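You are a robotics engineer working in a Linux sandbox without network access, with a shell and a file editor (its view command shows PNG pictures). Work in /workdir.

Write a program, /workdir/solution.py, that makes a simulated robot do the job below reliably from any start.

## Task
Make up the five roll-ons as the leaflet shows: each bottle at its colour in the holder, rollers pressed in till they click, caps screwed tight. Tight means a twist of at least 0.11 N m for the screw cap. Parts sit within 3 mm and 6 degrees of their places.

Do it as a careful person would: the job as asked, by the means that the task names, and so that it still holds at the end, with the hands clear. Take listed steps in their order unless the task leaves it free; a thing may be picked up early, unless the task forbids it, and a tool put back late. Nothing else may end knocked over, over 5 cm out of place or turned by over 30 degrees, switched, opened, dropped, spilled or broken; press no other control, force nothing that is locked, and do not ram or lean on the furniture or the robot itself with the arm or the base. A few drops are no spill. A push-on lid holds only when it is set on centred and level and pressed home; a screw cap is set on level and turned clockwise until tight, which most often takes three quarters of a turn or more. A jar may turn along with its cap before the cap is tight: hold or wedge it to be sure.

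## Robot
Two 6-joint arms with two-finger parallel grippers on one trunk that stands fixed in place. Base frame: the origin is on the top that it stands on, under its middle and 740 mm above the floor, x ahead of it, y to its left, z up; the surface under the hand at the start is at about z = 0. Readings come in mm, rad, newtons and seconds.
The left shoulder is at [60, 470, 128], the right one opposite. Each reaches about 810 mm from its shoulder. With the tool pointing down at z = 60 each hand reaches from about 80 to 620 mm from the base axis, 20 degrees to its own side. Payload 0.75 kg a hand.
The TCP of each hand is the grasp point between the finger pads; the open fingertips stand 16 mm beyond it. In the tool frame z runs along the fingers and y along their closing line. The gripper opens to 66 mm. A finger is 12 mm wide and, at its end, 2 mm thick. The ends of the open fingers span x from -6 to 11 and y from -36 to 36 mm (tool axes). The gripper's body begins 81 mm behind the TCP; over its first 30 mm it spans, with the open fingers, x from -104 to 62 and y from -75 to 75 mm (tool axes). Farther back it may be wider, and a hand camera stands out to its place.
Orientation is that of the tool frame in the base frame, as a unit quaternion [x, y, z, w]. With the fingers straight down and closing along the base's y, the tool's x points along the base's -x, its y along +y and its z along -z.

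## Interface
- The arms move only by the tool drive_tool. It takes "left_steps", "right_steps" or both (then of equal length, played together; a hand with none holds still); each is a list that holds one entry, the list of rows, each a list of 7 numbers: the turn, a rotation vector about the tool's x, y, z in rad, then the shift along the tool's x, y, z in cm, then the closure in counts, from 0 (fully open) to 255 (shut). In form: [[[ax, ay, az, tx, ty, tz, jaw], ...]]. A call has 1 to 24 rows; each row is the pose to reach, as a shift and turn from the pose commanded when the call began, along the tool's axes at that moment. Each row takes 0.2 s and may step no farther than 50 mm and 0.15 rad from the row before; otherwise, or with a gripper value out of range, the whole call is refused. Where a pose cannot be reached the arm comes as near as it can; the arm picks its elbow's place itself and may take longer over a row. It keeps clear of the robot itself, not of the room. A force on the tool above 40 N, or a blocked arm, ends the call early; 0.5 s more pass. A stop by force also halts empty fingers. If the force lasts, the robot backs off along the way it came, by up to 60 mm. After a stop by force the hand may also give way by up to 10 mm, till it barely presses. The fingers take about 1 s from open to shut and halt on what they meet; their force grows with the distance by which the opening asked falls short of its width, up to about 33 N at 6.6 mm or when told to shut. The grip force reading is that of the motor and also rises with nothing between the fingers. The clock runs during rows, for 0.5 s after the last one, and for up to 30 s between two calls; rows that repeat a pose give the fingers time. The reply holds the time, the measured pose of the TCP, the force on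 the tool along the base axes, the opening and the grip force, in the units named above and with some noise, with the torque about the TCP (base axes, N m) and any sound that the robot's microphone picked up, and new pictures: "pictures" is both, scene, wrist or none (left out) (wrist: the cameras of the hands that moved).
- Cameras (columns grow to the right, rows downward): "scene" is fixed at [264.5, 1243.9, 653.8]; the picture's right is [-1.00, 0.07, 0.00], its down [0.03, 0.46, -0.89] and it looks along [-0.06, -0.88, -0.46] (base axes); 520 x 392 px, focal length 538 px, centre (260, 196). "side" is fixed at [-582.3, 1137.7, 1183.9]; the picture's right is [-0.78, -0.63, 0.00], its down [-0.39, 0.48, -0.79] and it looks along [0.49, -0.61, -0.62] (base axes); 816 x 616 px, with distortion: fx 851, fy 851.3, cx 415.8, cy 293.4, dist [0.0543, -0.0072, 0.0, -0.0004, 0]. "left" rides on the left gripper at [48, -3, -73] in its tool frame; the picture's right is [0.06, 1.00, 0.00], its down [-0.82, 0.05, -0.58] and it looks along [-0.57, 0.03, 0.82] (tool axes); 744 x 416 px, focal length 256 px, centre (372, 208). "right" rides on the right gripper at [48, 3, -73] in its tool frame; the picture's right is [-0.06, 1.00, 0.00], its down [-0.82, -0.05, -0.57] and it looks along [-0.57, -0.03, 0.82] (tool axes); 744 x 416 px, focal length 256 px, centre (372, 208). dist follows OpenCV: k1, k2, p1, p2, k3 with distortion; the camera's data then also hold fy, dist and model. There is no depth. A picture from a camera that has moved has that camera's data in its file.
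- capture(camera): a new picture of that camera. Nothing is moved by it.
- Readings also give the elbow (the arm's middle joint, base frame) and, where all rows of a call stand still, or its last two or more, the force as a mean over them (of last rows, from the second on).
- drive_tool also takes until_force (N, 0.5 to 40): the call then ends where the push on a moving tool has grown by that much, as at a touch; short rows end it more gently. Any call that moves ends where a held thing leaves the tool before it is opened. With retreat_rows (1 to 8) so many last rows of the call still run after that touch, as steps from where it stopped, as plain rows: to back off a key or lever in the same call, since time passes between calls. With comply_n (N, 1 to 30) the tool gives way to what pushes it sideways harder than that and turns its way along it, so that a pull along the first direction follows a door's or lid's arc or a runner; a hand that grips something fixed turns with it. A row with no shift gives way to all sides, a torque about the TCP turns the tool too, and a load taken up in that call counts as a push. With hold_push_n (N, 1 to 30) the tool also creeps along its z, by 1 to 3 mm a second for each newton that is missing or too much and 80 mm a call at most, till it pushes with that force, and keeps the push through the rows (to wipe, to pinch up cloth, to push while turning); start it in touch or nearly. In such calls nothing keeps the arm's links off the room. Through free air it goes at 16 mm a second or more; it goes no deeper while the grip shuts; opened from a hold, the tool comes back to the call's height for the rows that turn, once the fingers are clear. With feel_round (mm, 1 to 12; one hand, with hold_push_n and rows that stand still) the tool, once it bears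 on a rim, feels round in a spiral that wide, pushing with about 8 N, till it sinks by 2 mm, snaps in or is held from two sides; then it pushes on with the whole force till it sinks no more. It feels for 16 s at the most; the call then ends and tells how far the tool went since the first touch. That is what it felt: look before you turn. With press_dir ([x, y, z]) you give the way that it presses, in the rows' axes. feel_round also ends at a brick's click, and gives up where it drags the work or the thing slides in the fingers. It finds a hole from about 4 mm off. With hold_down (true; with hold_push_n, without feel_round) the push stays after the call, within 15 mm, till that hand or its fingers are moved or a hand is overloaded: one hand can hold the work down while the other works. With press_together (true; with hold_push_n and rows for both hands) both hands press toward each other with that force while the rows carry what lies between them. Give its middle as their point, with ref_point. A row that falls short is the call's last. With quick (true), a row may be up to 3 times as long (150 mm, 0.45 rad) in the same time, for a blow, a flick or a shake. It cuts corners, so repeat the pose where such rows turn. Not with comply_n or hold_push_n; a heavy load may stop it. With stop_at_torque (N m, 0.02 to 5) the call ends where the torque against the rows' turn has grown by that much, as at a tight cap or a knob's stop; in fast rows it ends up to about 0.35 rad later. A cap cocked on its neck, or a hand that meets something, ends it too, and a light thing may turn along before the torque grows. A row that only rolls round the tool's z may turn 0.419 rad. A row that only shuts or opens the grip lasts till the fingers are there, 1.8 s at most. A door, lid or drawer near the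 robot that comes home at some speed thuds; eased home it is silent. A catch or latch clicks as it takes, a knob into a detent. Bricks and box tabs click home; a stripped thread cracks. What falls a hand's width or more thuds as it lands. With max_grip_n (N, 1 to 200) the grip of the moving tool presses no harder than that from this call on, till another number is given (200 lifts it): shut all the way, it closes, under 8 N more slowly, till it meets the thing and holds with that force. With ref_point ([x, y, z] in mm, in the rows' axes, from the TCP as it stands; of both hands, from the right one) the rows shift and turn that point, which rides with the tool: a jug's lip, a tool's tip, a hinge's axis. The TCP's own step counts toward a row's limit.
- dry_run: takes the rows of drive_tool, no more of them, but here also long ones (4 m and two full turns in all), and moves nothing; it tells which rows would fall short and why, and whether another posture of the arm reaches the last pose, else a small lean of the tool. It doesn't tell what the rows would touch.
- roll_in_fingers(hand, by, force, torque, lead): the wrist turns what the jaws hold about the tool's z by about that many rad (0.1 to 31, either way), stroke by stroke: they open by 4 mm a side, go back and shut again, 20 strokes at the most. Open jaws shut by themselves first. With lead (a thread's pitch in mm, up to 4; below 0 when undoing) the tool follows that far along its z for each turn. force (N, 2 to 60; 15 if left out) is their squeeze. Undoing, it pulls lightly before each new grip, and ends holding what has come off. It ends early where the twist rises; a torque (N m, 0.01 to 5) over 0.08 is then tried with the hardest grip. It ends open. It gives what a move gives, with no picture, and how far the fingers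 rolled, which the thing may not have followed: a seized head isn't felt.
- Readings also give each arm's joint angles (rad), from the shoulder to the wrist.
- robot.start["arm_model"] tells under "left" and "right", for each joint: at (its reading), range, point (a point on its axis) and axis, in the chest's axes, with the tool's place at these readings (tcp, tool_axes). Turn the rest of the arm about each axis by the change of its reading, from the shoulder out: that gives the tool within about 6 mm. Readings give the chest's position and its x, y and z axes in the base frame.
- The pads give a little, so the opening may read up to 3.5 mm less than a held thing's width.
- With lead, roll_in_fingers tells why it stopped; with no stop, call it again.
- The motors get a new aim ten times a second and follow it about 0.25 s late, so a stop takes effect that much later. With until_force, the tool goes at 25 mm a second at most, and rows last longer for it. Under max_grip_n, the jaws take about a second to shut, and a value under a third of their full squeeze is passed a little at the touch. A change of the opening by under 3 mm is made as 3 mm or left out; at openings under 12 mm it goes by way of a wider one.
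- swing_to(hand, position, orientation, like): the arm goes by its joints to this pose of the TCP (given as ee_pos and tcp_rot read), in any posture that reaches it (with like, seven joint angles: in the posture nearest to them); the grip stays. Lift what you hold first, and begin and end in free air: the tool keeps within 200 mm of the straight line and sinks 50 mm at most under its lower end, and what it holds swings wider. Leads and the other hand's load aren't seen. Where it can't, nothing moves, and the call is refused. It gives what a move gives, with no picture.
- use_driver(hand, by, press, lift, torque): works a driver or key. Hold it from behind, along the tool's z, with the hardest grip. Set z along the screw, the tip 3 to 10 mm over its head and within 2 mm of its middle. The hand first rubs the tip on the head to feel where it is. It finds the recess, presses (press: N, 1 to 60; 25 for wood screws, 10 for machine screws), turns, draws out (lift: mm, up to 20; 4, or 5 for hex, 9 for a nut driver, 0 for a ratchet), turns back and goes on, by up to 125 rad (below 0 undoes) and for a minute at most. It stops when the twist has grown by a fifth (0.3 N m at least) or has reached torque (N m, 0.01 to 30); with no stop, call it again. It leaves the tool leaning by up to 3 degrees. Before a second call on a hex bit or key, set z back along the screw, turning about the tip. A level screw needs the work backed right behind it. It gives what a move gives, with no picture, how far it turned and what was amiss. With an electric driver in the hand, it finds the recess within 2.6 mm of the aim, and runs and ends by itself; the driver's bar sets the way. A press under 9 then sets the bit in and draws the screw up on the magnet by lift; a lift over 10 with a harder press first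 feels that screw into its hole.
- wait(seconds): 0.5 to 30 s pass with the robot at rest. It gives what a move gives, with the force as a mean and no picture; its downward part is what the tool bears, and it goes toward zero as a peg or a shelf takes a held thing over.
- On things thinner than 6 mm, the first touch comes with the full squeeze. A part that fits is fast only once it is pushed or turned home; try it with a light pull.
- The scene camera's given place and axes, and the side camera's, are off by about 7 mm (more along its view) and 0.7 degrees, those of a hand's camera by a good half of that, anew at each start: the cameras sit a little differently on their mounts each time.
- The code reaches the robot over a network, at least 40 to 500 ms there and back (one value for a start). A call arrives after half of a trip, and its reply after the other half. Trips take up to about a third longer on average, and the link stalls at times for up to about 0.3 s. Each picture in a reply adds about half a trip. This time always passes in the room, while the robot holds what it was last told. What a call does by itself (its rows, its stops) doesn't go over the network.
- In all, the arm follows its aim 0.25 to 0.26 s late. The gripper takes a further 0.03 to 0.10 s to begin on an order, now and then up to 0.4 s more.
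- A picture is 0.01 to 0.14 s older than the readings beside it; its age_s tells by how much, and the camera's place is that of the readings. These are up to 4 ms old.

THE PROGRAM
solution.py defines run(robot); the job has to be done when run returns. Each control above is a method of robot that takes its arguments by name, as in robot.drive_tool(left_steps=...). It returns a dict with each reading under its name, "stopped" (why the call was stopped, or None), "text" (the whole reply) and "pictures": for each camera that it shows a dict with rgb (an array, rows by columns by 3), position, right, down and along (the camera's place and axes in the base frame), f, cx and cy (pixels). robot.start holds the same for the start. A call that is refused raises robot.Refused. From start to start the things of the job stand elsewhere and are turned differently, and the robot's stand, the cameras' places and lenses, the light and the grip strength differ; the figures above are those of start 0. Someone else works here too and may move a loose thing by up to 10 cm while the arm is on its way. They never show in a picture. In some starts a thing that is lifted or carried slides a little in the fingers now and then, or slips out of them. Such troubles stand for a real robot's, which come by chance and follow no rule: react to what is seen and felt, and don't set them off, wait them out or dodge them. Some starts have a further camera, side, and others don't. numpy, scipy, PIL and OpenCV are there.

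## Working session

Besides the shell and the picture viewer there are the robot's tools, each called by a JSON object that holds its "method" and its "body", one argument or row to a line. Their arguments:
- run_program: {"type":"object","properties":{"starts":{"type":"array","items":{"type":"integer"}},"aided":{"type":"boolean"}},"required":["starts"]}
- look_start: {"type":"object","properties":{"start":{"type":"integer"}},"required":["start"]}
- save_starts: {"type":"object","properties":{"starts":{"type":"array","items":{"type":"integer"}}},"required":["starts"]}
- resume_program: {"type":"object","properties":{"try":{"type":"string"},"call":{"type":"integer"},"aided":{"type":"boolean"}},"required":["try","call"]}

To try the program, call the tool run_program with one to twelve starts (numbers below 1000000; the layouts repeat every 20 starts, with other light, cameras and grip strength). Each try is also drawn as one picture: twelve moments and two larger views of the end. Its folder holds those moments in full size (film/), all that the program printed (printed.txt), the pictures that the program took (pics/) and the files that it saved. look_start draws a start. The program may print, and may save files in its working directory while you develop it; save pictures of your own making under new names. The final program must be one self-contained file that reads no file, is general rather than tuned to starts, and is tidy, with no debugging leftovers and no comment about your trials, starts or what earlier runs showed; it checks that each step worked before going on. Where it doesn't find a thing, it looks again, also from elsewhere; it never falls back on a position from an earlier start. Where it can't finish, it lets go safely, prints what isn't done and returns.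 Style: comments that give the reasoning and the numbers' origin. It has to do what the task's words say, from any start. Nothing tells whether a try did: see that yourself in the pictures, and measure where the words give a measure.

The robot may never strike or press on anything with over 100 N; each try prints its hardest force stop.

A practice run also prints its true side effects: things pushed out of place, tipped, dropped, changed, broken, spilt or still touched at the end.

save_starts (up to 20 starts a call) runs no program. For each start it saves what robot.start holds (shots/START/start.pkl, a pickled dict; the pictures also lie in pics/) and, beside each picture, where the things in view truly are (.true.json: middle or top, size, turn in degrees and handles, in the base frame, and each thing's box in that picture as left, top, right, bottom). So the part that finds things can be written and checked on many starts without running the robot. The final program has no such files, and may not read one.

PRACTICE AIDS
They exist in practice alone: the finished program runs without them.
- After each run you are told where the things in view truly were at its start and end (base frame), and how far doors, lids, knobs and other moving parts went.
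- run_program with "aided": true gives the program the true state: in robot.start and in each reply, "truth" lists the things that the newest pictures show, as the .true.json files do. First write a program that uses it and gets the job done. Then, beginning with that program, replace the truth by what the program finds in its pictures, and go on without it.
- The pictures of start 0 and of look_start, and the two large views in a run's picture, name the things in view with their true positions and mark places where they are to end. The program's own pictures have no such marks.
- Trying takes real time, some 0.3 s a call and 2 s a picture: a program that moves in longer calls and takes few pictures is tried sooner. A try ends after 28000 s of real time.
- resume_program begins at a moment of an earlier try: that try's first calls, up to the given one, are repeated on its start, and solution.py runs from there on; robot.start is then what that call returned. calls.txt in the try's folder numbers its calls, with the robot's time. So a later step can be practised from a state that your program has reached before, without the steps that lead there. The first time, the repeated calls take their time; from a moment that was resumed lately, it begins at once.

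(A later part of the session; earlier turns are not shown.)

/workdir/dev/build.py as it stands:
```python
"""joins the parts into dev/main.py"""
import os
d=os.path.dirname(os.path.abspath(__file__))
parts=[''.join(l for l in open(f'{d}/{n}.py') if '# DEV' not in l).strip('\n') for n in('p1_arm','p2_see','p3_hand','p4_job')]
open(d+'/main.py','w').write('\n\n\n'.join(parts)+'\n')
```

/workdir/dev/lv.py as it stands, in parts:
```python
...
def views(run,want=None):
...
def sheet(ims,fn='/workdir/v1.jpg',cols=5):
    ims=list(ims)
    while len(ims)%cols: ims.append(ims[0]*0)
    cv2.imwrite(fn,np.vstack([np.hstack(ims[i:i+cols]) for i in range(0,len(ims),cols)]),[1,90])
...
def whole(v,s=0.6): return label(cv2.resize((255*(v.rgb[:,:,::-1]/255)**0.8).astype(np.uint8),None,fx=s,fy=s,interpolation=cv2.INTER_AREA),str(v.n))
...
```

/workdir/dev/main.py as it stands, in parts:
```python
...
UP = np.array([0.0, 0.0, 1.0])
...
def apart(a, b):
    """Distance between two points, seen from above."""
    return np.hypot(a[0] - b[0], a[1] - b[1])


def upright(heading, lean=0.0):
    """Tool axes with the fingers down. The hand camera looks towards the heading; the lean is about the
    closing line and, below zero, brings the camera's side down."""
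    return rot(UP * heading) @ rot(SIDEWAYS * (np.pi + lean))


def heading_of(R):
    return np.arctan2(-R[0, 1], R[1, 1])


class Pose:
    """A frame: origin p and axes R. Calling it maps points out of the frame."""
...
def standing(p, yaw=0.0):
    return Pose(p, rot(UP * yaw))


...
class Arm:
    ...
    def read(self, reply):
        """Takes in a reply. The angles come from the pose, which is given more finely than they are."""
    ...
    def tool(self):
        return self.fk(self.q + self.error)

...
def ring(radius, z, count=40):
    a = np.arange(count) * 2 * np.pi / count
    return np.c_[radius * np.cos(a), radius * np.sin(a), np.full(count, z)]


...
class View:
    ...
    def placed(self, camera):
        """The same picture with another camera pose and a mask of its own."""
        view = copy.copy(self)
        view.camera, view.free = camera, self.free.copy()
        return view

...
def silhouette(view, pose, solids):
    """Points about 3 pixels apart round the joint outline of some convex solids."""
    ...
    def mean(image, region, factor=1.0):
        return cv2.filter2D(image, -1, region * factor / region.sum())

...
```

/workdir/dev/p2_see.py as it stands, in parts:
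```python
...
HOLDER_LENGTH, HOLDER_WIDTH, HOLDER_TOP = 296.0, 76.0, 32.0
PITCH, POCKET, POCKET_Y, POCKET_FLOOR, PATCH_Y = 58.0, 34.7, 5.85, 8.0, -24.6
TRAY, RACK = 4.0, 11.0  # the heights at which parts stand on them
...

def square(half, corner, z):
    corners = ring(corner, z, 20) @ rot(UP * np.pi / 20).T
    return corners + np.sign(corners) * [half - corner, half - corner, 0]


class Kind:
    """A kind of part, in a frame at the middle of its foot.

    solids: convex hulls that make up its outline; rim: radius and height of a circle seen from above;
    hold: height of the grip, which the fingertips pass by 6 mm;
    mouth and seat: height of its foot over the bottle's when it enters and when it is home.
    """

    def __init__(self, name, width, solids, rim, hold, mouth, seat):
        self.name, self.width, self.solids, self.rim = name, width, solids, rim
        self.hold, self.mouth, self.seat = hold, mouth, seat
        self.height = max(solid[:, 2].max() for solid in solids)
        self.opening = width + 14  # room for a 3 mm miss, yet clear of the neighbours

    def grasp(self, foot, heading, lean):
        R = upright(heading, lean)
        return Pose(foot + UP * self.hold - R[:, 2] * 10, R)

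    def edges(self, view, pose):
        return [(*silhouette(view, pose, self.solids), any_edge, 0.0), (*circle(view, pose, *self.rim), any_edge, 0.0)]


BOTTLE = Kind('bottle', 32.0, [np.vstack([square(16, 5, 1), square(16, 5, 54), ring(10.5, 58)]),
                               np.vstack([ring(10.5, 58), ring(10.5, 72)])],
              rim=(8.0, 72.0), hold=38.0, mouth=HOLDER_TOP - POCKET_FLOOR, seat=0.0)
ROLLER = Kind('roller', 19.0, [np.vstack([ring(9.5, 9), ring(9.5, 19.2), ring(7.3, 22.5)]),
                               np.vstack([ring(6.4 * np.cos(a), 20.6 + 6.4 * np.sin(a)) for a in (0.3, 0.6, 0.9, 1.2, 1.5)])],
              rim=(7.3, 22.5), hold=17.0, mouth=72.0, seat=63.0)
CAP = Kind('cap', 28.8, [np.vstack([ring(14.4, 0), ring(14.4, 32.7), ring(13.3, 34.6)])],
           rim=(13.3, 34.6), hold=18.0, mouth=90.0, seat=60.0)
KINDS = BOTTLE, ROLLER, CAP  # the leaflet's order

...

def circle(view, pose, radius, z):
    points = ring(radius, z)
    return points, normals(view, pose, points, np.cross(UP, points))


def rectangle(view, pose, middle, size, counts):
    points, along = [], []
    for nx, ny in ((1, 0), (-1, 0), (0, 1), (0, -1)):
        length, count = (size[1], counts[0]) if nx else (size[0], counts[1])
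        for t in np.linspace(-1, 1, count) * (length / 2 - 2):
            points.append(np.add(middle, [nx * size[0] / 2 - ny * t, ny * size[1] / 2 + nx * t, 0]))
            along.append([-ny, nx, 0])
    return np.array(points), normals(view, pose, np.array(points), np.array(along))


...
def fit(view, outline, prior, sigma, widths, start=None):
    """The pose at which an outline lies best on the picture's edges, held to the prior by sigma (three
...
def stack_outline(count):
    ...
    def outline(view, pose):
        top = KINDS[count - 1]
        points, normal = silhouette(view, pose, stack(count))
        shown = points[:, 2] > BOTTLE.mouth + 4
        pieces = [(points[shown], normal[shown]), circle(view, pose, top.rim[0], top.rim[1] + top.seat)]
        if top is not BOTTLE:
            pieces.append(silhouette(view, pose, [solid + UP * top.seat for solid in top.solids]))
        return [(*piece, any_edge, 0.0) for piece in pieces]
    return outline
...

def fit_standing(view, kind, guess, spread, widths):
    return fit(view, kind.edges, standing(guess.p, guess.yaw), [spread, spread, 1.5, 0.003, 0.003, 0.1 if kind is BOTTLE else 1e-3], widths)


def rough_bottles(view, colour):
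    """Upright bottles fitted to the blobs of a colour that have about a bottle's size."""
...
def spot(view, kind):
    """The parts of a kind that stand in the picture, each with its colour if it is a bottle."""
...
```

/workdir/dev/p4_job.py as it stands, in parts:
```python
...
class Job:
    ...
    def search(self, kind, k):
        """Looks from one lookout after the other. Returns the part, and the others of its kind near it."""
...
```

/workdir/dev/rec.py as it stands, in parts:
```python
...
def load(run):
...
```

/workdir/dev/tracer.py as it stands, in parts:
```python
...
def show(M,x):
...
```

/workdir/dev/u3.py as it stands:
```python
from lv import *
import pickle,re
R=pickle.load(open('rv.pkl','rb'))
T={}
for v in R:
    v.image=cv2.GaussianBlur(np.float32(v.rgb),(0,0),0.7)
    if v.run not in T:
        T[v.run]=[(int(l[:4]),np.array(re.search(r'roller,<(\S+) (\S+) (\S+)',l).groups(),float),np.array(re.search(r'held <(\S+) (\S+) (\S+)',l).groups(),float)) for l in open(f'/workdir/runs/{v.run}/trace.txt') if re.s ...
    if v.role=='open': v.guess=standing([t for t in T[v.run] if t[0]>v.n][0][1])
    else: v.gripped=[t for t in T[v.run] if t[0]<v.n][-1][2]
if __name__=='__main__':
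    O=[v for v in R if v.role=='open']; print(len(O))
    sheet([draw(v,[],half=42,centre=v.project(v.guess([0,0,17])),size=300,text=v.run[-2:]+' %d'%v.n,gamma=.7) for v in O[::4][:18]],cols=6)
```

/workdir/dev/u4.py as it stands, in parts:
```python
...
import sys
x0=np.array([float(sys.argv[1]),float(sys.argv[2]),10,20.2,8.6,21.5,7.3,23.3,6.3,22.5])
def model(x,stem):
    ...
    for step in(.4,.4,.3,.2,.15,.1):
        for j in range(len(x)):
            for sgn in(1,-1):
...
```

View /workdir/v1.jpg

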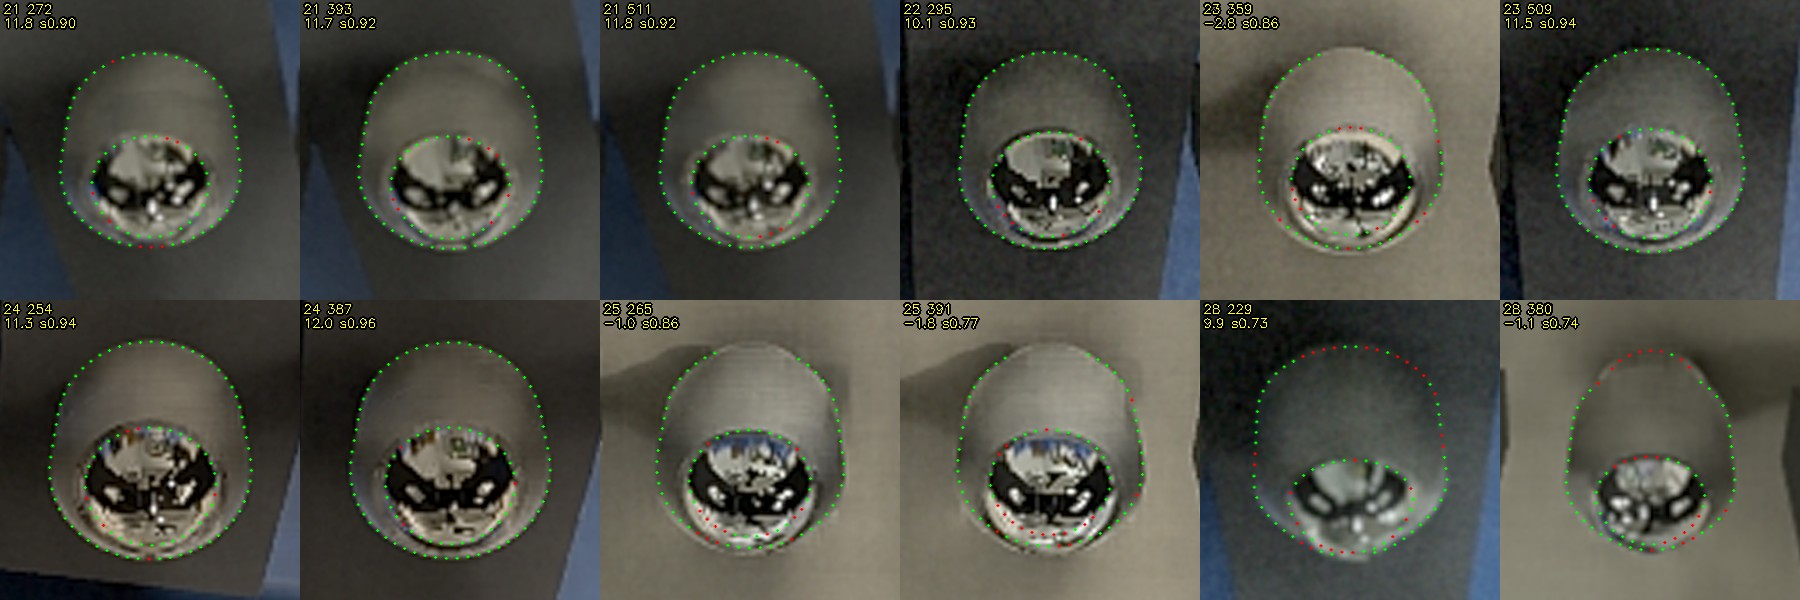

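```bash
cd /workdir/dev; cat > u5.py <<'E'
import os; os.environ['OMP_NUM_THREADS']='1'; os.environ['OPENBLAS_NUM_THREADS']='1'
from u3 import *
import sys
def model(x,stem):
    rs0,rs1,za,zb,rm,zm,rr,zr,rb,zo,top=x
    zc=top-rb; a0=np.arcsin(np.clip((zo-zc)/rb,-.9,.9))
    ball=np.vstack([ring(rb*np.cos(a),zc+rb*np.sin(a)) for a in np.linspace(a0,1.5,6)])
    S=[np.vstack([ring(9.5,za),ring(9.5,zb),ring(rm,zm),ring(rr,zr)]),ball]+([np.vstack([ring(rs0,rs1),ring(rs0,za)])] if stem else [])
    return lambda view,pose:[(*silhouette(view,pose,S),any_edge,0.),(*silhouette(view,pose,[ball]),any_edge,0.)]
X=[6.8,3.5,10.6,20.3,8.5,21.5,7.2,23.3,6.3,22.5,27]
B={}
for run in T:
    for l in open(f'/workdir/runs/{run}/trace.txt'):
        m=re.search(r'see_base\(roller,(\d).*-> <(\S+) (\S+) (\S+)',l)
        if m: B[run,int(l[:4])]=(int(m[1]),np.array(m.groups()[1:],float))
def evaluate(name,o_open,o_held,sig,zs=1.5,verbose=False):
    E=[]; margins=[]; ims=[]
    for v in R:
        if v.role=='open':
            p=fit(v,o_open(v.guess.p[2]<6),standing([*v.guess.p[:2],11 if v.guess.p[2]>6 else 0]),[3,3,zs,.003,.003,.001],(5,3,2)); g=p.p-v.guess.p; continue
        own=v.placed(v.mount); Rg=v.tool.R.T@standing([0,0,0],heading_of(v.tool.R)).R
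        lean=np.arcsin(np.clip(-v.held.R[0,2],-1,1)); 
        # gripped pose: as logged, corrected by the change of the open fit (lateral part ignored in y)
        if v.n==min(w.n for w in R if w.run==v.run and w.role=='held' and (w.gripped==v.gripped).all()):
            o=[w for w in R if w.run==v.run and w.role=='open' and w.n<v.n][-1]
            G=Pose(v.gripped+o.tool.R.T@g*[1,0,1],o.tool.R.T@standing([0,0,0],heading_of(o.tool.R)).R)
        down=-G.R[:,2]
        f0=fit(own,o_held,G,sig,(4,3,2))
        others=[fit(own,o_held,Pose(G.p+down*s,G.R),sig,(4,3,2)) for s in np.arange(2.5,13,2.5)]
        others=[f for f in others if (f.p-f0.p)@down>2.5]
        margins.append((f0.support,max([f.support for f in others]+[0])))
        if (v.run,v.n) in B:
            k,b=B[v.run,v.n]; P=v.tool*f0
            tr=[t for t in v.truth if 'roller' in t['name'] and apart(t['centre'],P.p)<10 and t['centre'][2]>88]; tb=[t for t in v.truth if t['name'].startswith(COLOURS[k])]
            if tr and tb and P.p[2]<120:
                d=np.array(tr[0]['centre'])-[0,0,13.2]-(np.array(tb[0]['centre'])-[0,0,36]); e=P.p-b-d
                Rh=rot(UP*heading_of(v.tool.R)); E.append(Rh.T@e)
    E=np.array(E); m=np.array(margins); np.set_printoptions(precision=2)
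    print(name,len(E),'mean',E.mean(0),'std',E.std(0),'max',abs(E).max(0),'| support',np.percentile(m[:,0],[0,10,50]),'false-true',np.percentile(m[:,1]-m[:,0],[50,90,97,100]),flush=True)
if __name__=='__main__':
    s=[1.0,0.5,1.5,0.01,0.02,0.005]; s2=[.5,.3,.7,.005,.007,.005]
    J=[('old',lambda st:ROLLER.edges,ROLLER.edges,s),('new',lambda st:model(X,st),model(X,True),s),('new tight',lambda st:model(X,st),model(X,True),s2),('new tight z.7',lambda st:model(X,st),model(X,True),s2,.7)]
    for j in J[int(sys.argv[1])::2]: evaluate(*j)
E
python u5.py 0 & python u5.py 1; wait
```

```text
old 74 mean [-0.36 -0.01 -0.94] std [0.73 0.45 1.42] max [2.37 1.4  3.87] | support [0.38 0.58 0.75] false-true [-0.14  0.04  0.16  0.26]
new 74 mean [-1.26  0.01 -0.07] std [0.84 0.45 0.88] max [3.85 1.   2.63] | support [0.41 0.69 0.79] false-true [-0.22 -0.1  -0.01  0.09]
new tight 74 mean [-1.14  0.02 -0.06] std [0.8  0.43 0.9 ] max [3.44 0.94 2.59] | support [0.45 0.67 0.76] false-true [-0.25 -0.11  0.05  0.12]
new tight z.7 74 mean [-1.28  0.02  0.15] std [0.83 0.44 0.8 ] max [3.84 0.95 2.75] | support [0.46 0.67 0.76] false-true [-0.25 -0.12  0.05  0.12]
```

```bash
cd /workdir/dev; python - <<'E'
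s=open('u4.py').read()
s=s.replace("10,20.2,8.6,21.5,7.3,23.3,6.3,22.5])","9,18.6,8.6,20.3,7.3,21.7,6.4,21])").replace("for j in range(len(x)):","for j in set(range(len(x)))-{2}:")
open('u4.py','w').write(s)
E
python u4.py 6.8 2 | tail -2; python - <<'E'
from u5 import *
x=list(pickle.load(open('shape.pkl','rb')))+[27]
s=[1.0,0.5,1.5,0.01,0.02,0.005]; s2=[.5,.3,.7,.005,.007,.005]
evaluate('new',lambda st:model(x,st),model(x,True),s)
evaluate('tight',lambda st:model(x,st),model(x,True),s2)
E
```

```text
0.15 {'rs0': 7.2, 'rs1': 2.55, 'za': 9.0, 'zb': 18.6, 'rm': 8.2, 'zm': 20.7, 'rr': 6.9, 'zr': 21.7, 'rb': 7.2, 'zo': 21.0} [0.4  0.37 0.8 ]
0.1 {'rs0': 7.2, 'rs1': 2.45, 'za': 9.0, 'zb': 18.6, 'rm': 8.2, 'zm': 20.7, 'rr': 6.9, 'zr': 21.7, 'rb': 7.2, 'zo': 21.0} [0.4  0.36 0.8 ]
new 74 mean [-0.51 -0.02 -0.16] std [0.85 0.47 1.21] max [2.34 1.17 3.16] | support [0.29 0.56 0.69] false-true [-0.16 -0.    0.02  0.11]
tight 74 mean [-0.49 -0.01 -0.02] std [0.86 0.45 1.13] max [2.47 1.1  3.08] | support [0.47 0.54 0.66] false-true [-0.15 -0.01  0.01  0.12]
```

View /workdir/v1.jpg

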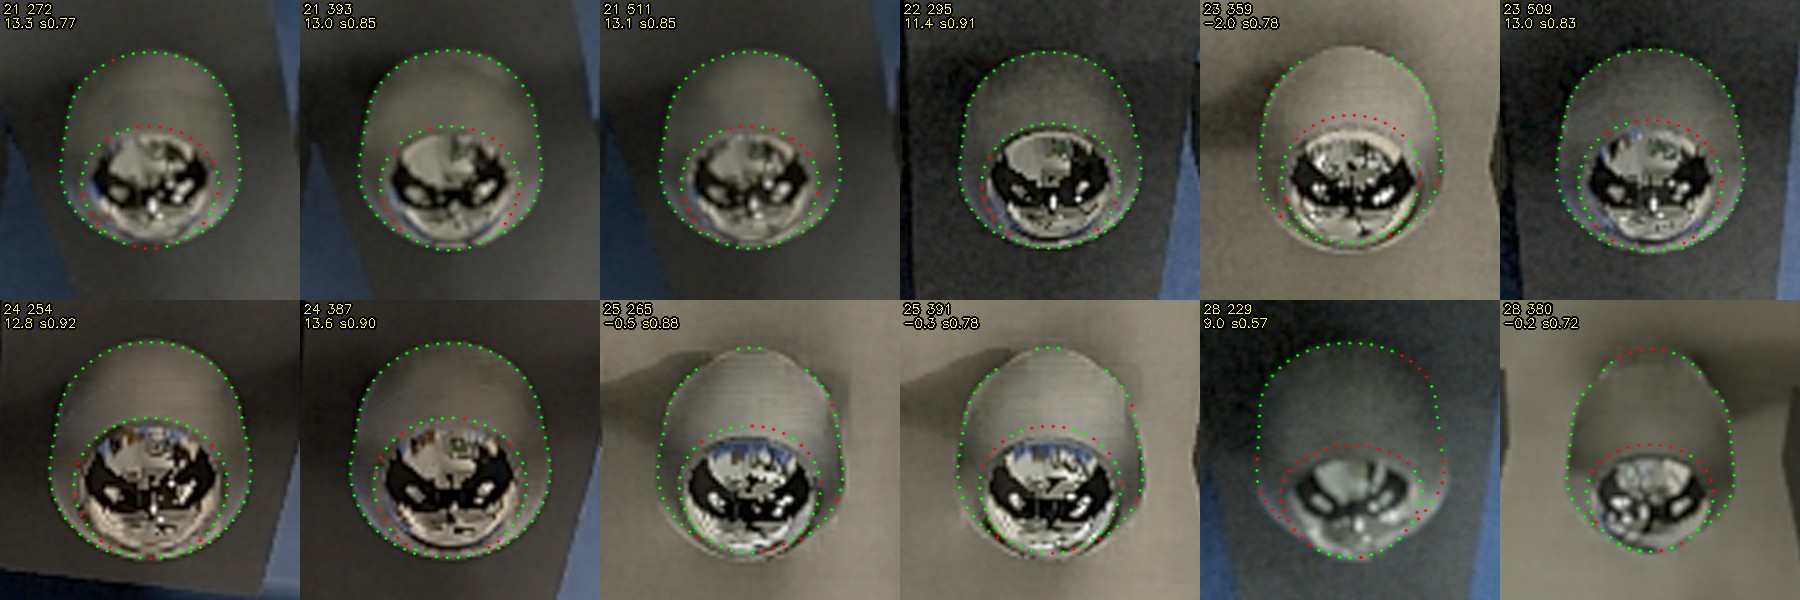

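```bash
cd /workdir/dev; python - <<'E'
from u5 import *
s=[1.0,0.5,1.5,0.01,0.02,0.005]; s2=[.7,.3,1,.005,.007,.005]
import multiprocessing as mp,itertools
def job(x): evaluate(str(x),lambda st:model(x,st),model(x,True),s2)
J=[[6.8,rs,za,zb,8.4,zb+1.4,7.2,zb+2.9,6.35,zo,top] for rs,za,zb,zo,top in [(2,9,18.7,21,26),(2,9,18.7,21,27),(2.5,9,19.3,21.7,27),(2.5,9,19.3,21.7,26.3),(3,9.5,19.6,22,27),(3,9,19.8,22.3,27.3),(2,9,18.7,21,25.4),(3,9.5,19.6,22,27.6)]]
with mp.get_context('fork').Pool(2) as p: p.map(job,J,1)
E
```

```text
[6.8, 2, 9, 18.7, 8.4, 20.099999999999998, 7.2, 21.599999999999998, 6.35, 21, 26] 74 mean [-0.64  0.05  0.6 ] std [0.91 0.43 1.04] max [3.48 0.9  3.61] | support [0.4  0.63 0.75] false-true [-0.21 -0.07  0.04  0.17]
[6.8, 2, 9, 18.7, 8.4, 20.099999999999998, 7.2, 21.599999999999998, 6.35, 21, 27] 74 mean [-0.64  0.03  0.48] std [0.85 0.42 0.99] max [2.99 0.96 2.74] | support [0.42 0.57 0.71] false-true [-0.19 -0.03  0.07  0.21]
[6.8, 2.5, 9, 19.3, 8.4, 20.7, 7.2, 22.2, 6.35, 21.7, 27] 74 mean [-0.48  0.05  0.07] std [0.8  0.43 0.93] max [2.93 0.93 2.51] | support [0.43 0.64 0.77] false-true [-0.25 -0.08 -0.01  0.08]
[6.8, 2.5, 9, 19.3, 8.4, 20.7, 7.2, 22.2, 6.35, 21.7, 26.3] 74 mean [-0.53  0.04  0.04] std [0.84 0.44 0.94] max [2.98 0.97 2.8 ] | support [0.38 0.67 0.77] false-true [-0.25 -0.09  0.05  0.12]
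[6.8, 3, 9, 19.8, 8.4, 21.2, 7.2, 22.7, 6.35, 22.3, 27.3] 74 mean [-0.37  0.05 -0.49] std [0.72 0.44 0.89] max [1.95 0.95 3.17] | support [0.44 0.68 0.78] false-true [-0.27 -0.09  0.    0.17]
[6.8, 3, 9.5, 19.6, 8.4, 21.0, 7.2, 22.5, 6.35, 22, 27] 74 mean [-0.65  0.04 -0.03] std [0.85 0.43 0.95] max [3.53 0.9  2.72] | support [0.36 0.64 0.76] false-true [-0.26 -0.09  0.03  0.25]
[6.8, 2, 9, 18.7, 8.4, 20.099999999999998, 7.2, 21.599999999999998, 6.35, 21, 25.4] 74 mean [-0.69  0.01  0.47] std [0.87 0.42 1.15] max [3.46 0.99 3.83] | support [0.4  0.64 0.76] false-true [-0.22 -0.06  0.02  0.09]
[6.8, 3, 9.5, 19.6, 8.4, 21.0, 7.2, 22.5, 6.35, 22, 27.6] 74 mean [-0.61  0.05 -0.07] std [0.81 0.43 0.92] max [2.99 0.96 2.5 ] | support [0.4  0.62 0.74] false-true [-0.23 -0.05  0.03  0.19]
```

```bash
cd /workdir/dev; python - <<'E'
from u5 import *
s2=[.7,.3,1,.005,.007,.005]
import multiprocessing as mp,itertools
def job(x): evaluate(str(np.round(x,2).tolist()),lambda st:model(x,st),model(x,True),s2)
J=[[6.8,rs,za,zb,8.4,zb+1.4,7.2,zb+2.9,rb,zo,top] for rs,za,zb,zo,top,rb in [(3,9,20.2,22.7,27.3,6.35),(3,9,19.8,22.7,27.3,6.5),(2.3,9,19.8,22.3,27.3,6.35),(3,9,20.2,23.1,27.5,6.5),(3,9,19.4,22.3,27.3,6.5),(3,8.5,19.4,22.3,27,6.5),(3.5,9,19.8,22.5,27.3,6.6),(3,9,19.8,23,27.3,6.7)]]
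with mp.get_context('fork').Pool(2) as p: p.map(job,J,1)
E
```

```text
[6.8, 3.0, 9.0, 20.2, 8.4, 21.6, 7.2, 23.1, 6.35, 22.7, 27.3] 74 mean [-0.34  0.04 -0.83] std [0.73 0.44 0.86] max [1.72 1.03 3.43] | support [0.51 0.65 0.76] false-true [-0.25 -0.08 -0.02  0.1 ]
[6.8, 3.0, 9.0, 19.8, 8.4, 21.2, 7.2, 22.7, 6.5, 22.7, 27.3] 74 mean [-0.37  0.04 -0.59] std [0.75 0.43 0.91] max [2.01 0.98 3.02] | support [0.44 0.62 0.77] false-true [-0.27 -0.09 -0.01  0.05]
[6.8, 3.0, 9.0, 20.2, 8.4, 21.6, 7.2, 23.1, 6.5, 23.1, 27.5] 74 mean [-0.38  0.04 -0.91] std [0.77 0.44 0.87] max [1.88 1.06 3.22] | support [0.46 0.65 0.78] false-true [-0.25 -0.12 -0.    0.08]
[6.8, 2.3, 9.0, 19.8, 8.4, 21.2, 7.2, 22.7, 6.35, 22.3, 27.3] 74 mean [-0.43  0.04 -0.47] std [0.73 0.45 0.89] max [2.13 0.94 3.02] | support [0.43 0.66 0.78] false-true [-0.27 -0.08 -0.01  0.11]
[6.8, 3.0, 9.0, 19.4, 8.4, 20.8, 7.2, 22.3, 6.5, 22.3, 27.3] 74 mean [-0.47  0.03 -0.15] std [0.74 0.44 0.93] max [2.36 0.97 2.7 ] | support [0.44 0.65 0.76] false-true [-0.24 -0.08 -0.    0.16]
[6.8, 3.0, 8.5, 19.4, 8.4, 20.8, 7.2, 22.3, 6.5, 22.3, 27.0] 74 mean [-0.26  0.03 -0.38] std [0.72 0.44 0.9 ] max [1.83 1.   2.95] | support [0.42 0.66 0.79] false-true [-0.27 -0.12 -0.05  0.17]
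[6.8, 3.0, 9.0, 19.8, 8.4, 21.2, 7.2, 22.7, 6.7, 23.0, 27.3] 74 mean [-0.39  0.03 -0.62] std [0.76 0.43 0.92] max [2.07 1.03 2.87] | support [0.5  0.65 0.78] false-true [-0.25 -0.09  0.03  0.17]
[6.8, 3.5, 9.0, 19.8, 8.4, 21.2, 7.2, 22.7, 6.6, 22.5, 27.3] 74 mean [-0.42  0.03 -0.47] std [0.69 0.43 0.9 ] max [1.95 0.94 2.9 ] | support [0.43 0.64 0.77] false-true [-0.26 -0.06 -0.    0.13]
```

```bash
cd /workdir/dev; python - <<'E'
s=open('p2_see.py').read()
a=s.index("class Kind:"); b=s.index("KINDS = BOTTLE")
s=s[:a]+'''class Kind:
    """A kind of part, in a frame at the middle of its foot.

    solids: convex hulls that make up its outline, from the foot up; eye: the hull of a mark on its top;
    hold: height of the grip, which the fingertips pass by 6 mm;
    mouth and seat: height of its foot over the bottle's when it enters and when it is home.
    """

    def __init__(self, name, width, solids, eye, hold, mouth, seat):
        self.name, self.width, self.solids, self.eye = name, width, solids, eye
        self.hold, self.mouth, self.seat = hold, mouth, seat
        self.height = max(solid[:, 2].max() for solid in solids)
        self.opening = width + 14  # room for a 3 mm miss, yet clear of the neighbours

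    def grasp(self, foot, heading, lean):
        R = upright(heading, lean)
        return Pose(foot + UP * self.hold - R[:, 2] * 10, R)

    def edges(self, view, pose):
        return [(*silhouette(view, pose, solids), any_edge, 0.0) for solids in (self.solids, [self.eye])]


BALL = np.vstack([ring(6.5 * np.cos(a), 20.5 + 6.5 * np.sin(a)) for a in np.linspace(0.28, 1.5, 6)])
BOTTLE = Kind('bottle', 32.0, [np.vstack([square(16, 5, 1), square(16, 5, 54), ring(10.5, 58)]), lathe((10.5, 58), (10.5, 72))],
              eye=ring(8.0, 72.0), hold=38.0, mouth=HOLDER_TOP - POCKET_FLOOR, seat=0.0)
ROLLER = Kind('roller', 19.0, [lathe((6.8, 3), (6.8, 8.5)), lathe((9.5, 8.5), (9.5, 19.4), (7.2, 22.3)), BALL],
              eye=BALL, hold=18.5, mouth=72.0, seat=63.0)  # so held, the fingertips stay 3.5 mm over the neck
CAP = Kind('cap', 28.8, [lathe((14.4, 0), (14.4, 32.7), (13.3, 34.6))], eye=ring(13.3, 34.6), hold=18.0, mouth=90.0, seat=60.0)
'''+s[b:]
s=s.replace('''def square(half''','''def lathe(*profile):
    return np.vstack([ring(radius, z) for radius, z in profile])


def square(half''')
a=s.index("def circle("); b=s.index("def rectangle(")
s=s[:a]+s[b:]
a=s.index("        pieces = [(points[shown]"); b=s.index("        return [(*piece, any_edge")
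s=s[:a]+'''        pieces = [(points[shown], normal[shown]), silhouette(view, pose, [top.eye + UP * top.seat])]
        if top is not BOTTLE:
            pieces.append(silhouette(view, pose, [solid + UP * top.seat for solid in top.solids[top is ROLLER:]]))
'''+s[b:]
s=s.replace('''def fit_standing(view, kind, guess, spread, widths):
    return fit(view, kind.edges, standing''','''def fit_standing(view, kind, guess, spread, widths):
    if kind is ROLLER and guess.p[2] > RACK / 2:  # its stem is hidden in the rack
        kind = copy.copy(ROLLER)
        kind.solids = ROLLER.solids[1:]
    return fit(view, kind.edges, standing''')
open('p2_see.py','w').write(s)
E
python build.py; python - <<'E'
from lv import *
import tracer
ims=[]
for run,n,kind in (('026_start22',312,ROLLER),('026_start25',425,ROLLER),('026_start25',746,CAP),('026_start28',433,ROLLER),('026_start28',493,ROLLER),('026_start28',712,CAP),('026_start22',334,ROLLER),('026_start23',196,BOTTLE),('026_start23',201,BOTTLE)):
    v=views(run,[n])[n]; im=whole(v,.8); ims.append(im)
    print(run,n,'tool',v.tool.p,tracer.show(M,spot(v,kind)),[t['centre'] for t in v.truth if kind.name in t['name'] and t['centre'][2]<30 and 'holder' not in t['name']])
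sheet(ims,cols=3)
E
```

```text
026_start22 312 tool [197.8  -2.8  66.6] [] [[292.0, -113.0, 24.0], [287.0, -161.0, 24.0], [199.0, -2.0, 13.0]]
026_start25 425 tool [479.5 261.   71.8] [] [[231.0, -99.0, 24.0], [232.0, -147.0, 24.0]]
026_start25 746 tool [269.1 -16.6  77.1] [] [[340.0, 5.0, 17.0], [296.0, -244.0, 21.0], [298.0, -292.0, 21.0]]
026_start28 433 tool [257.  -32.4  62.9] [<255.7 -32.3 -0.0 y0 s0.63 n41>] [[253.0, -35.0, 13.0], [297.0, 12.0, 13.0], [210.0, -330.0, 24.0]]
026_start28 493 tool [299.9  10.   66.4] [<299.1 15.9 0.5 y0 s0.93 n57>] [[297.0, 12.0, 13.0], [210.0, -330.0, 24.0]]
026_start28 712 tool [125.  -12.3 179. ] [] [[280.0, -142.0, 21.0], [275.0, -238.0, 21.0], [272.0, -286.0, 21.0], [270.0, -334.0, 21.0]]
026_start22 334 tool [ 283.3 -161.2   37.2] [<282.1 -160.6 10.5 y0 s0.81 n72> <287.7 -109.8 11.4 y0 s0.55 n35>] [[292.0, -113.0, 24.0], [287.0, -161.0, 24.0], [199.0, -2.0, 13.0]]
026_start23 196 tool [254.8 -21.5 175.6] [<335.9 -8.5 3.8 y14 s0.82 n73 c2> <304.5 336.6 2.2 y-1 s0.88 n63 c4> <298.2 283.3 2.6 y75 s0.55 n41 c4>] []
026_start23 201 tool [ 209.7 -102.   175. ] [] []
```

View /workdir/v1.jpg

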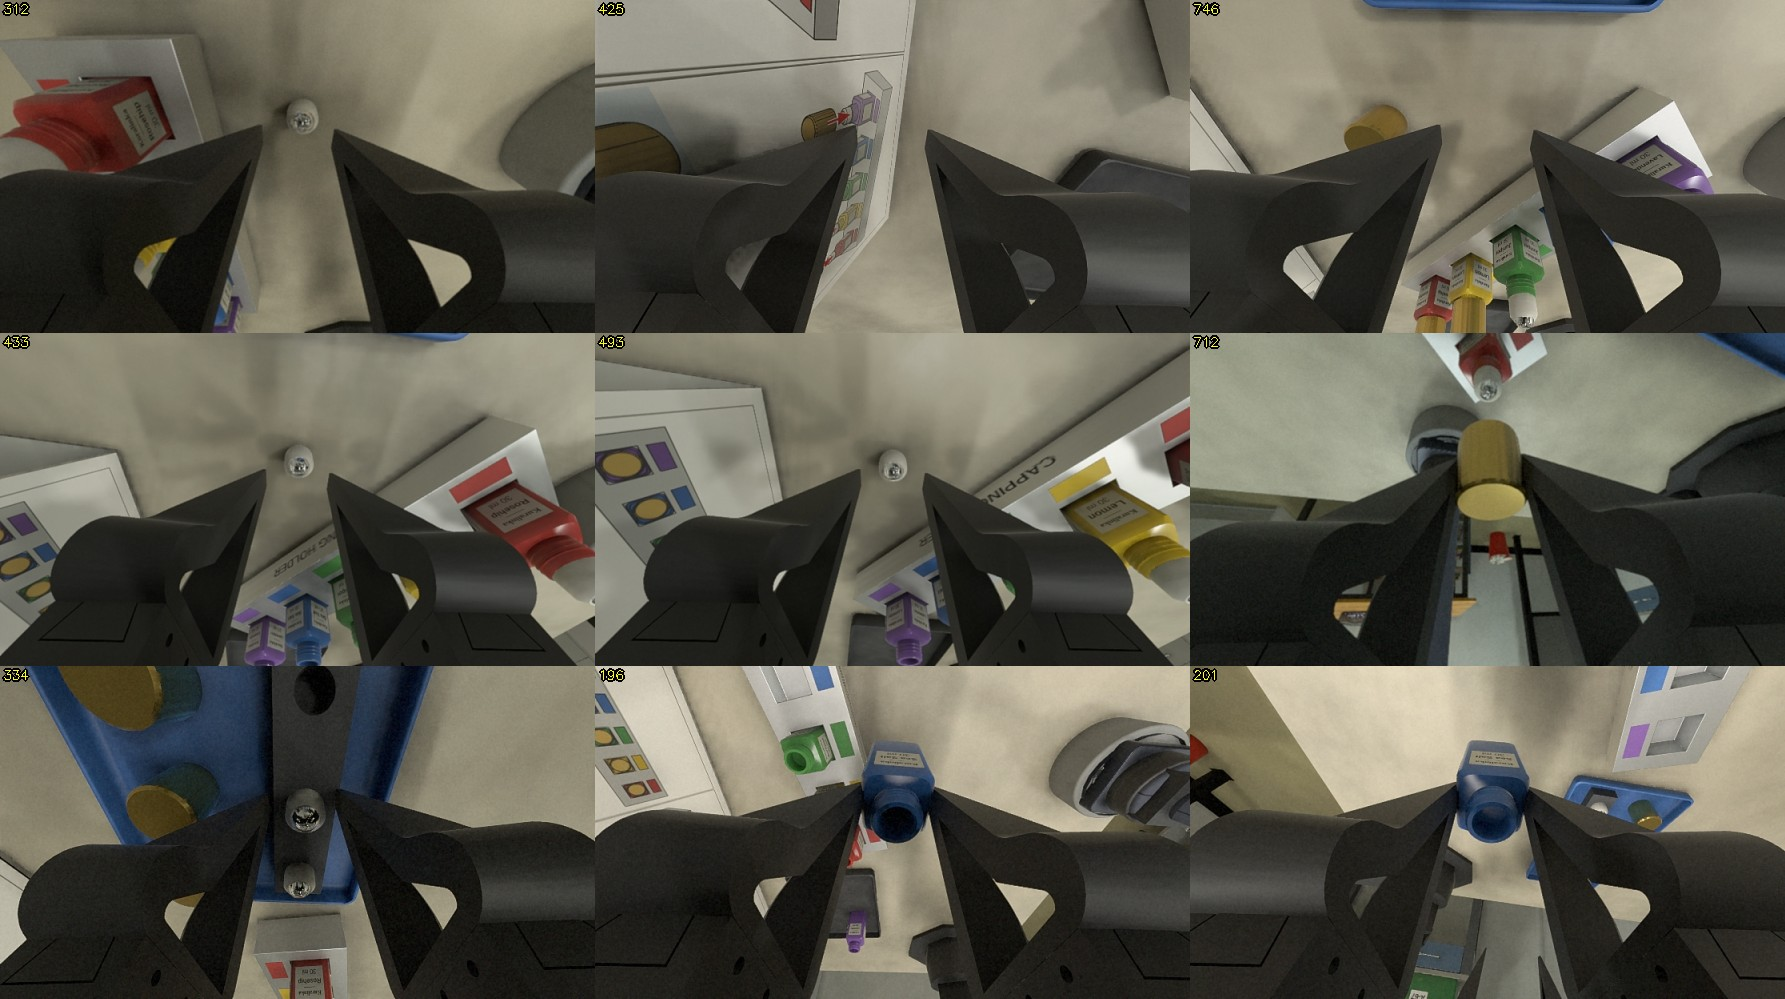

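```bash
cd /workdir/dev && wc -l p*.py main.py tracer.py && cat p1_arm.py
```

```text
   246 p1_arm.py
   408 p2_see.py
    98 p3_hand.py
   418 p4_job.py
    13 plot.py
  1173 main.py
    76 tracer.py
  2432 total
"""Makes up five roll-ons: bottles into the holder, rollers pressed in, caps screwed tight.

The joints are soft and read some degrees off, so nothing is placed by dead reckoning. Each arm is first
calibrated against the holder. After that a part is brought to its place by a hand camera that sees the
part and the place in one picture, and the last millimetres are made by touch.

Lengths are in mm, angles in rad, forces in N.
"""
import copy
import itertools

import cv2
import numpy as np
from scipy.spatial.transform import Rotation


class Trouble(Exception):
    """A step did not work. The hands are cleared and the step is begun again."""


# ---------------------------------------------------------------- geometry

UP = np.array([0.0, 0.0, 1.0])
SIDEWAYS = np.array([0.0, 1.0, 0.0])


def rot(vector):
    return cv2.Rodrigues(np.asarray(vector, float))[0]


def rotvec(R):
    return Rotation.from_matrix(R).as_rotvec()


def unit(v):
    return v / np.linalg.norm(v, axis=-1, keepdims=True)


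def wrap(angle, period=2 * np.pi):
    return (angle + period / 2) % period - period / 2


def apart(a, b):
    """Distance between two points, seen from above."""
    return np.hypot(a[0] - b[0], a[1] - b[1])


def upright(heading, lean=0.0):
    """Tool axes with the fingers down. The hand camera looks towards the heading; the lean is about the
    closing line and, below zero, brings the camera's side down."""
    return rot(UP * heading) @ rot(SIDEWAYS * (np.pi + lean))


def heading_of(R):
    return np.arctan2(-R[0, 1], R[1, 1])


class Pose:
    """A frame: origin p and axes R. Calling it maps points out of the frame."""

    def __init__(self, p=(0, 0, 0), R=np.eye(3)):
        self.p, self.R = np.array(p, float), R

    def __call__(self, points):
        return np.asarray(points) @ self.R.T + self.p

    def __mul__(self, other):
        return Pose(self(other.p), self.R @ other.R)

    def inverse(self):
        return Pose(-self.p @ self.R, self.R.T)

    def raised(self, by):
        return Pose(self.p + UP * by, self.R)

    def nudged(self, step):
        return Pose(self.p + step[:3], rot(step[3:]) @ self.R)

    def minus(self, other):
        return np.r_[self.p - other.p, rotvec(self.R @ other.R.T)]

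    @property
    def yaw(self):
        return np.arctan2(self.R[1, 0], self.R[0, 0])

    @property
    def tilt(self):
        return np.arccos(np.clip(self.R[2, 2], -1, 1))


def standing(p, yaw=0.0):
    return Pose(p, rot(UP * yaw))


# ---------------------------------------------------------------- arms

JOINTS = [0, 1, 3, 4, 5, 6]  # the third of the seven listed joints is fixed
WAIST_STOP = 1.315  # past 1.335 the controller holds the arm back from the trunk
SLACK = np.array([5, 8, 6, 2, 2, 3]) * 1e-3  # how far friction lets each joint trail its command
STIFFNESS = 1.2  # N for each mm that the command lies beyond a contact
FULL_GAP = 66.0


class Arm:
    """Kinematics and straight moves. Angles q are the motors'; the links stand at q + error."""

    def __init__(self, robot, side):
        self.robot, self.side, self.sign = robot, side, 1 if side == 'left' else -1
        model = robot.start['arm_model'][side]
        at, points = np.array(model['at']), np.array(model['point'])
        self.shoulder = np.round(points[1] + robot.start['chest position'])
        self.upper = np.round((points[3] - points[1]) @ rot(-UP * self.sign * at[0]) @ rot(SIDEWAYS * at[1]))
        self.forearm, self.wrist = np.round(np.linalg.norm([points[3] - points[5], model['tcp'] - points[5]], axis=1))
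        self.limits = np.array(model['range'])[JOINTS] + np.outer([0.1, 0.05, 0.1, 0.1, 0.04, 0.05], [1, -1])
        self.limits[0, 1] = WAIST_STOP
        self.error, self.aim, self.jaw, self.sounds = np.zeros(6), None, 0, []
        self.read(robot.start)

    def fk(self, q):
        turn = -self.sign * UP
        upper = rot(turn * q[0]) @ rot(SIDEWAYS * q[1])
        fore = upper @ rot(SIDEWAYS * q[2])
        R = fore @ rot(turn * q[3]) @ rot(SIDEWAYS * q[4]) @ rot(turn * q[5])
        return Pose(self.shoulder + upper @ self.upper + fore[:, 2] * self.forearm + R[:, 2] * self.wrist, R)

    def ik(self, tool):
        """Elbow-up angles, or None. The wrist's axes meet in a point, which fixes the first three."""
        w = tool.p - tool.R[:, 2] * self.wrist - self.shoulder
        a, b, crank = np.linalg.norm(self.upper), self.forearm, np.arctan2(self.upper[0], self.upper[2])
        cosine = (w @ w - a * a - b * b) / (2 * a * b)
        if abs(cosine) >= 1:
            return None
        bend, waist = np.arccos(cosine), np.arctan2(w[1], w[0])
        shoulder = np.arctan2(np.hypot(w[0], w[1]), w[2]) - np.arctan2(b * np.sin(bend), a + b * cosine) - crank
        M = (rot(UP * waist) @ rot(SIDEWAYS * (shoulder + bend + crank))).T @ tool.R
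        return np.array([-self.sign * waist, shoulder, bend + crank, -self.sign * np.arctan2(M[1, 2], M[0, 2]),
                         np.arccos(np.clip(M[2, 2], -1, 1)), -self.sign * np.arctan2(M[2, 1], -M[2, 0])])

    def solve(self, tool):
        """Motor angles within their limits for a true pose, or None."""
        q = self.ik(tool)
        if q is None:
            return None
        q = wrap(q - self.error)
        return q if np.all((q > self.limits[:, 0]) & (q < self.limits[:, 1])) else None

    def reaches(self, tool, spare=6.0):
        """Reach ends at full stretch and at the waist's stop; keep some spare towards both."""
        out = np.r_[unit(tool.p[:2] - self.shoulder[:2]), 0]
        further = Pose(tool.p + spare * (out - self.sign * np.cross(UP, out)), tool.R)
        return self.solve(tool) is not None and self.solve(further) is not None

    def eased(self, tool):
        """The same point, with the tool tipped by as little as it takes to reach it."""
        out = np.r_[unit(tool.p[:2] - self.shoulder[:2]), 0]
        axes = np.cross(out, UP), -self.sign * out, unit(np.cross(out, UP) - self.sign * out)
        for tip, axis, turn in itertools.product(np.arange(0, 0.61, 0.03), axes, (0, 0.2, -0.2)):
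            tipped = Pose(tool.p, rot(axis * tip) @ rot(UP * turn) @ tool.R)
            if self.reaches(tipped, 2.0):
                return tipped
        raise Trouble('a place is out of reach')

    def read(self, reply):
        """Takes in a reply. The angles come from the pose, which is given more finely than they are."""
        told = Pose(reply[self.side + '_ee_pos'], Rotation.from_quat(reply[self.side + '_tcp_rot']).as_matrix())
        self.q = self.ik(told)
        self.aim = self.q if self.aim is None else self.q + np.clip(self.aim - self.q, -SLACK, SLACK)
        self.gap, self.force = reply[self.side + '_finger_gap'], np.array(reply[self.side + '_wrist_force'])
        self.stopped = reply.get('stopped')
        self.sounds.append(str(reply.get('heard', '')))

    @property
    def tool(self):
        return self.fk(self.q + self.error)

    @property
    def down(self):
        """The way down in the tool's axes."""
        return [float(-part) for part in self.tool.R[2]]

    def play(self, aims, **options):
        """One call that takes the command through these motor angles."""
        start = self.fk(self.aim).inverse()
        steps = [start * self.fk(aim) for aim in aims]
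        rows = [[*map(float, rotvec(step.R)), *map(float, step.p / 10), self.jaw] for step in steps]
        reply = self.robot.drive_tool(**{self.side + '_steps': [rows]}, **options)
        self.aim = aims[-1]
        self.read(reply)

    def line(self, goal, step):
        """Motor angles along a straight line. The tool turns about the vertical, the way that the wrist's
        range allows, so that what it carries stays upright."""
        a, b = self.tool, self.fk(goal + self.error)
        about = self.sign * (goal[5] - self.q[5] - goal[0] + self.q[0])
        spin = about + wrap(heading_of(b.R) - heading_of(a.R) - about)
        rest = rotvec(rot(-UP * spin) @ b.R @ a.R.T)
        count = int(max(np.linalg.norm(b.p - a.p) / step, (abs(spin) + np.linalg.norm(rest)) / 0.12)) + 1
        path = []
        for t in np.arange(1, count + 1) / count:
            rough = self.q + t * (goal - self.q)
            exact = self.ik(Pose(a.p + t * (b.p - a.p), rot(UP * spin * t) @ rot(rest * t) @ a.R))
            path.append(rough if exact is None else np.clip(rough + wrap(exact - self.error - rough), *self.limits.T))
        return path

    def follow(self, path, **options):
        """Runs through the path with each joint's command ahead by its slack, so that the joint arrives."""
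        before, lead, aims = self.q, self.aim - self.q, [self.aim]
        for q in path:
            lead = np.where(np.abs(q - before) > 0.0008 / len(path), np.sign(q - before) * SLACK, lead)
            step = self.fk(q + lead).minus(self.fk(aims[-1]))
            parts = int(max(np.linalg.norm(step[:3]) / 45, np.linalg.norm(step[3:]) / 0.14)) + 1  # a row's limits
            aims += list(np.linspace(aims[-1], q + lead, parts + 1)[1:])
            before = q
        for first in range(1, len(aims), 22):
            self.play(aims[first:first + 22], **options)
            if self.stopped:
                return

    def move(self, tool, step=30.0, within=None, **options):
        """Straight to a true pose, step mm a row. Stick-slip leaves about 0.7 mm, anew with each try,
        so with 'within' the move is repeated till it is that near."""
        goal = self.solve(tool)
        if goal is None:
            raise Trouble('a place is out of reach')
        for _ in range(6 if within else 1):
            self.follow(self.line(goal, step), **options)
            if self.stopped and not options:
                raise Trouble('a move was stopped: %s' % self.stopped)
            if self.stopped or not within or np.linalg.norm((self.tool.p - tool.p) * [1, 1, 0.5]) < within:
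                return

    def set_jaw(self, gap):
        """The opening for the moves that follow."""
        self.jaw = int(round(255 * (1 - gap / FULL_GAP)))

    def grip(self, gap):
        self.set_jaw(gap)
        self.play([self.aim] * 2)

    def relax(self):
        """Takes a downward push off. Left on, it would drive the hand down as the fingers open."""
        height = self.tool.p[2]
        for _ in range(5):
            if self.force[2] < 3.5 or self.tool.p[2] > height + 0.7:
                return
            self.play([self.ik(self.fk(self.aim).raised(min(self.force[2] / STIFFNESS, 10.0)))])
```

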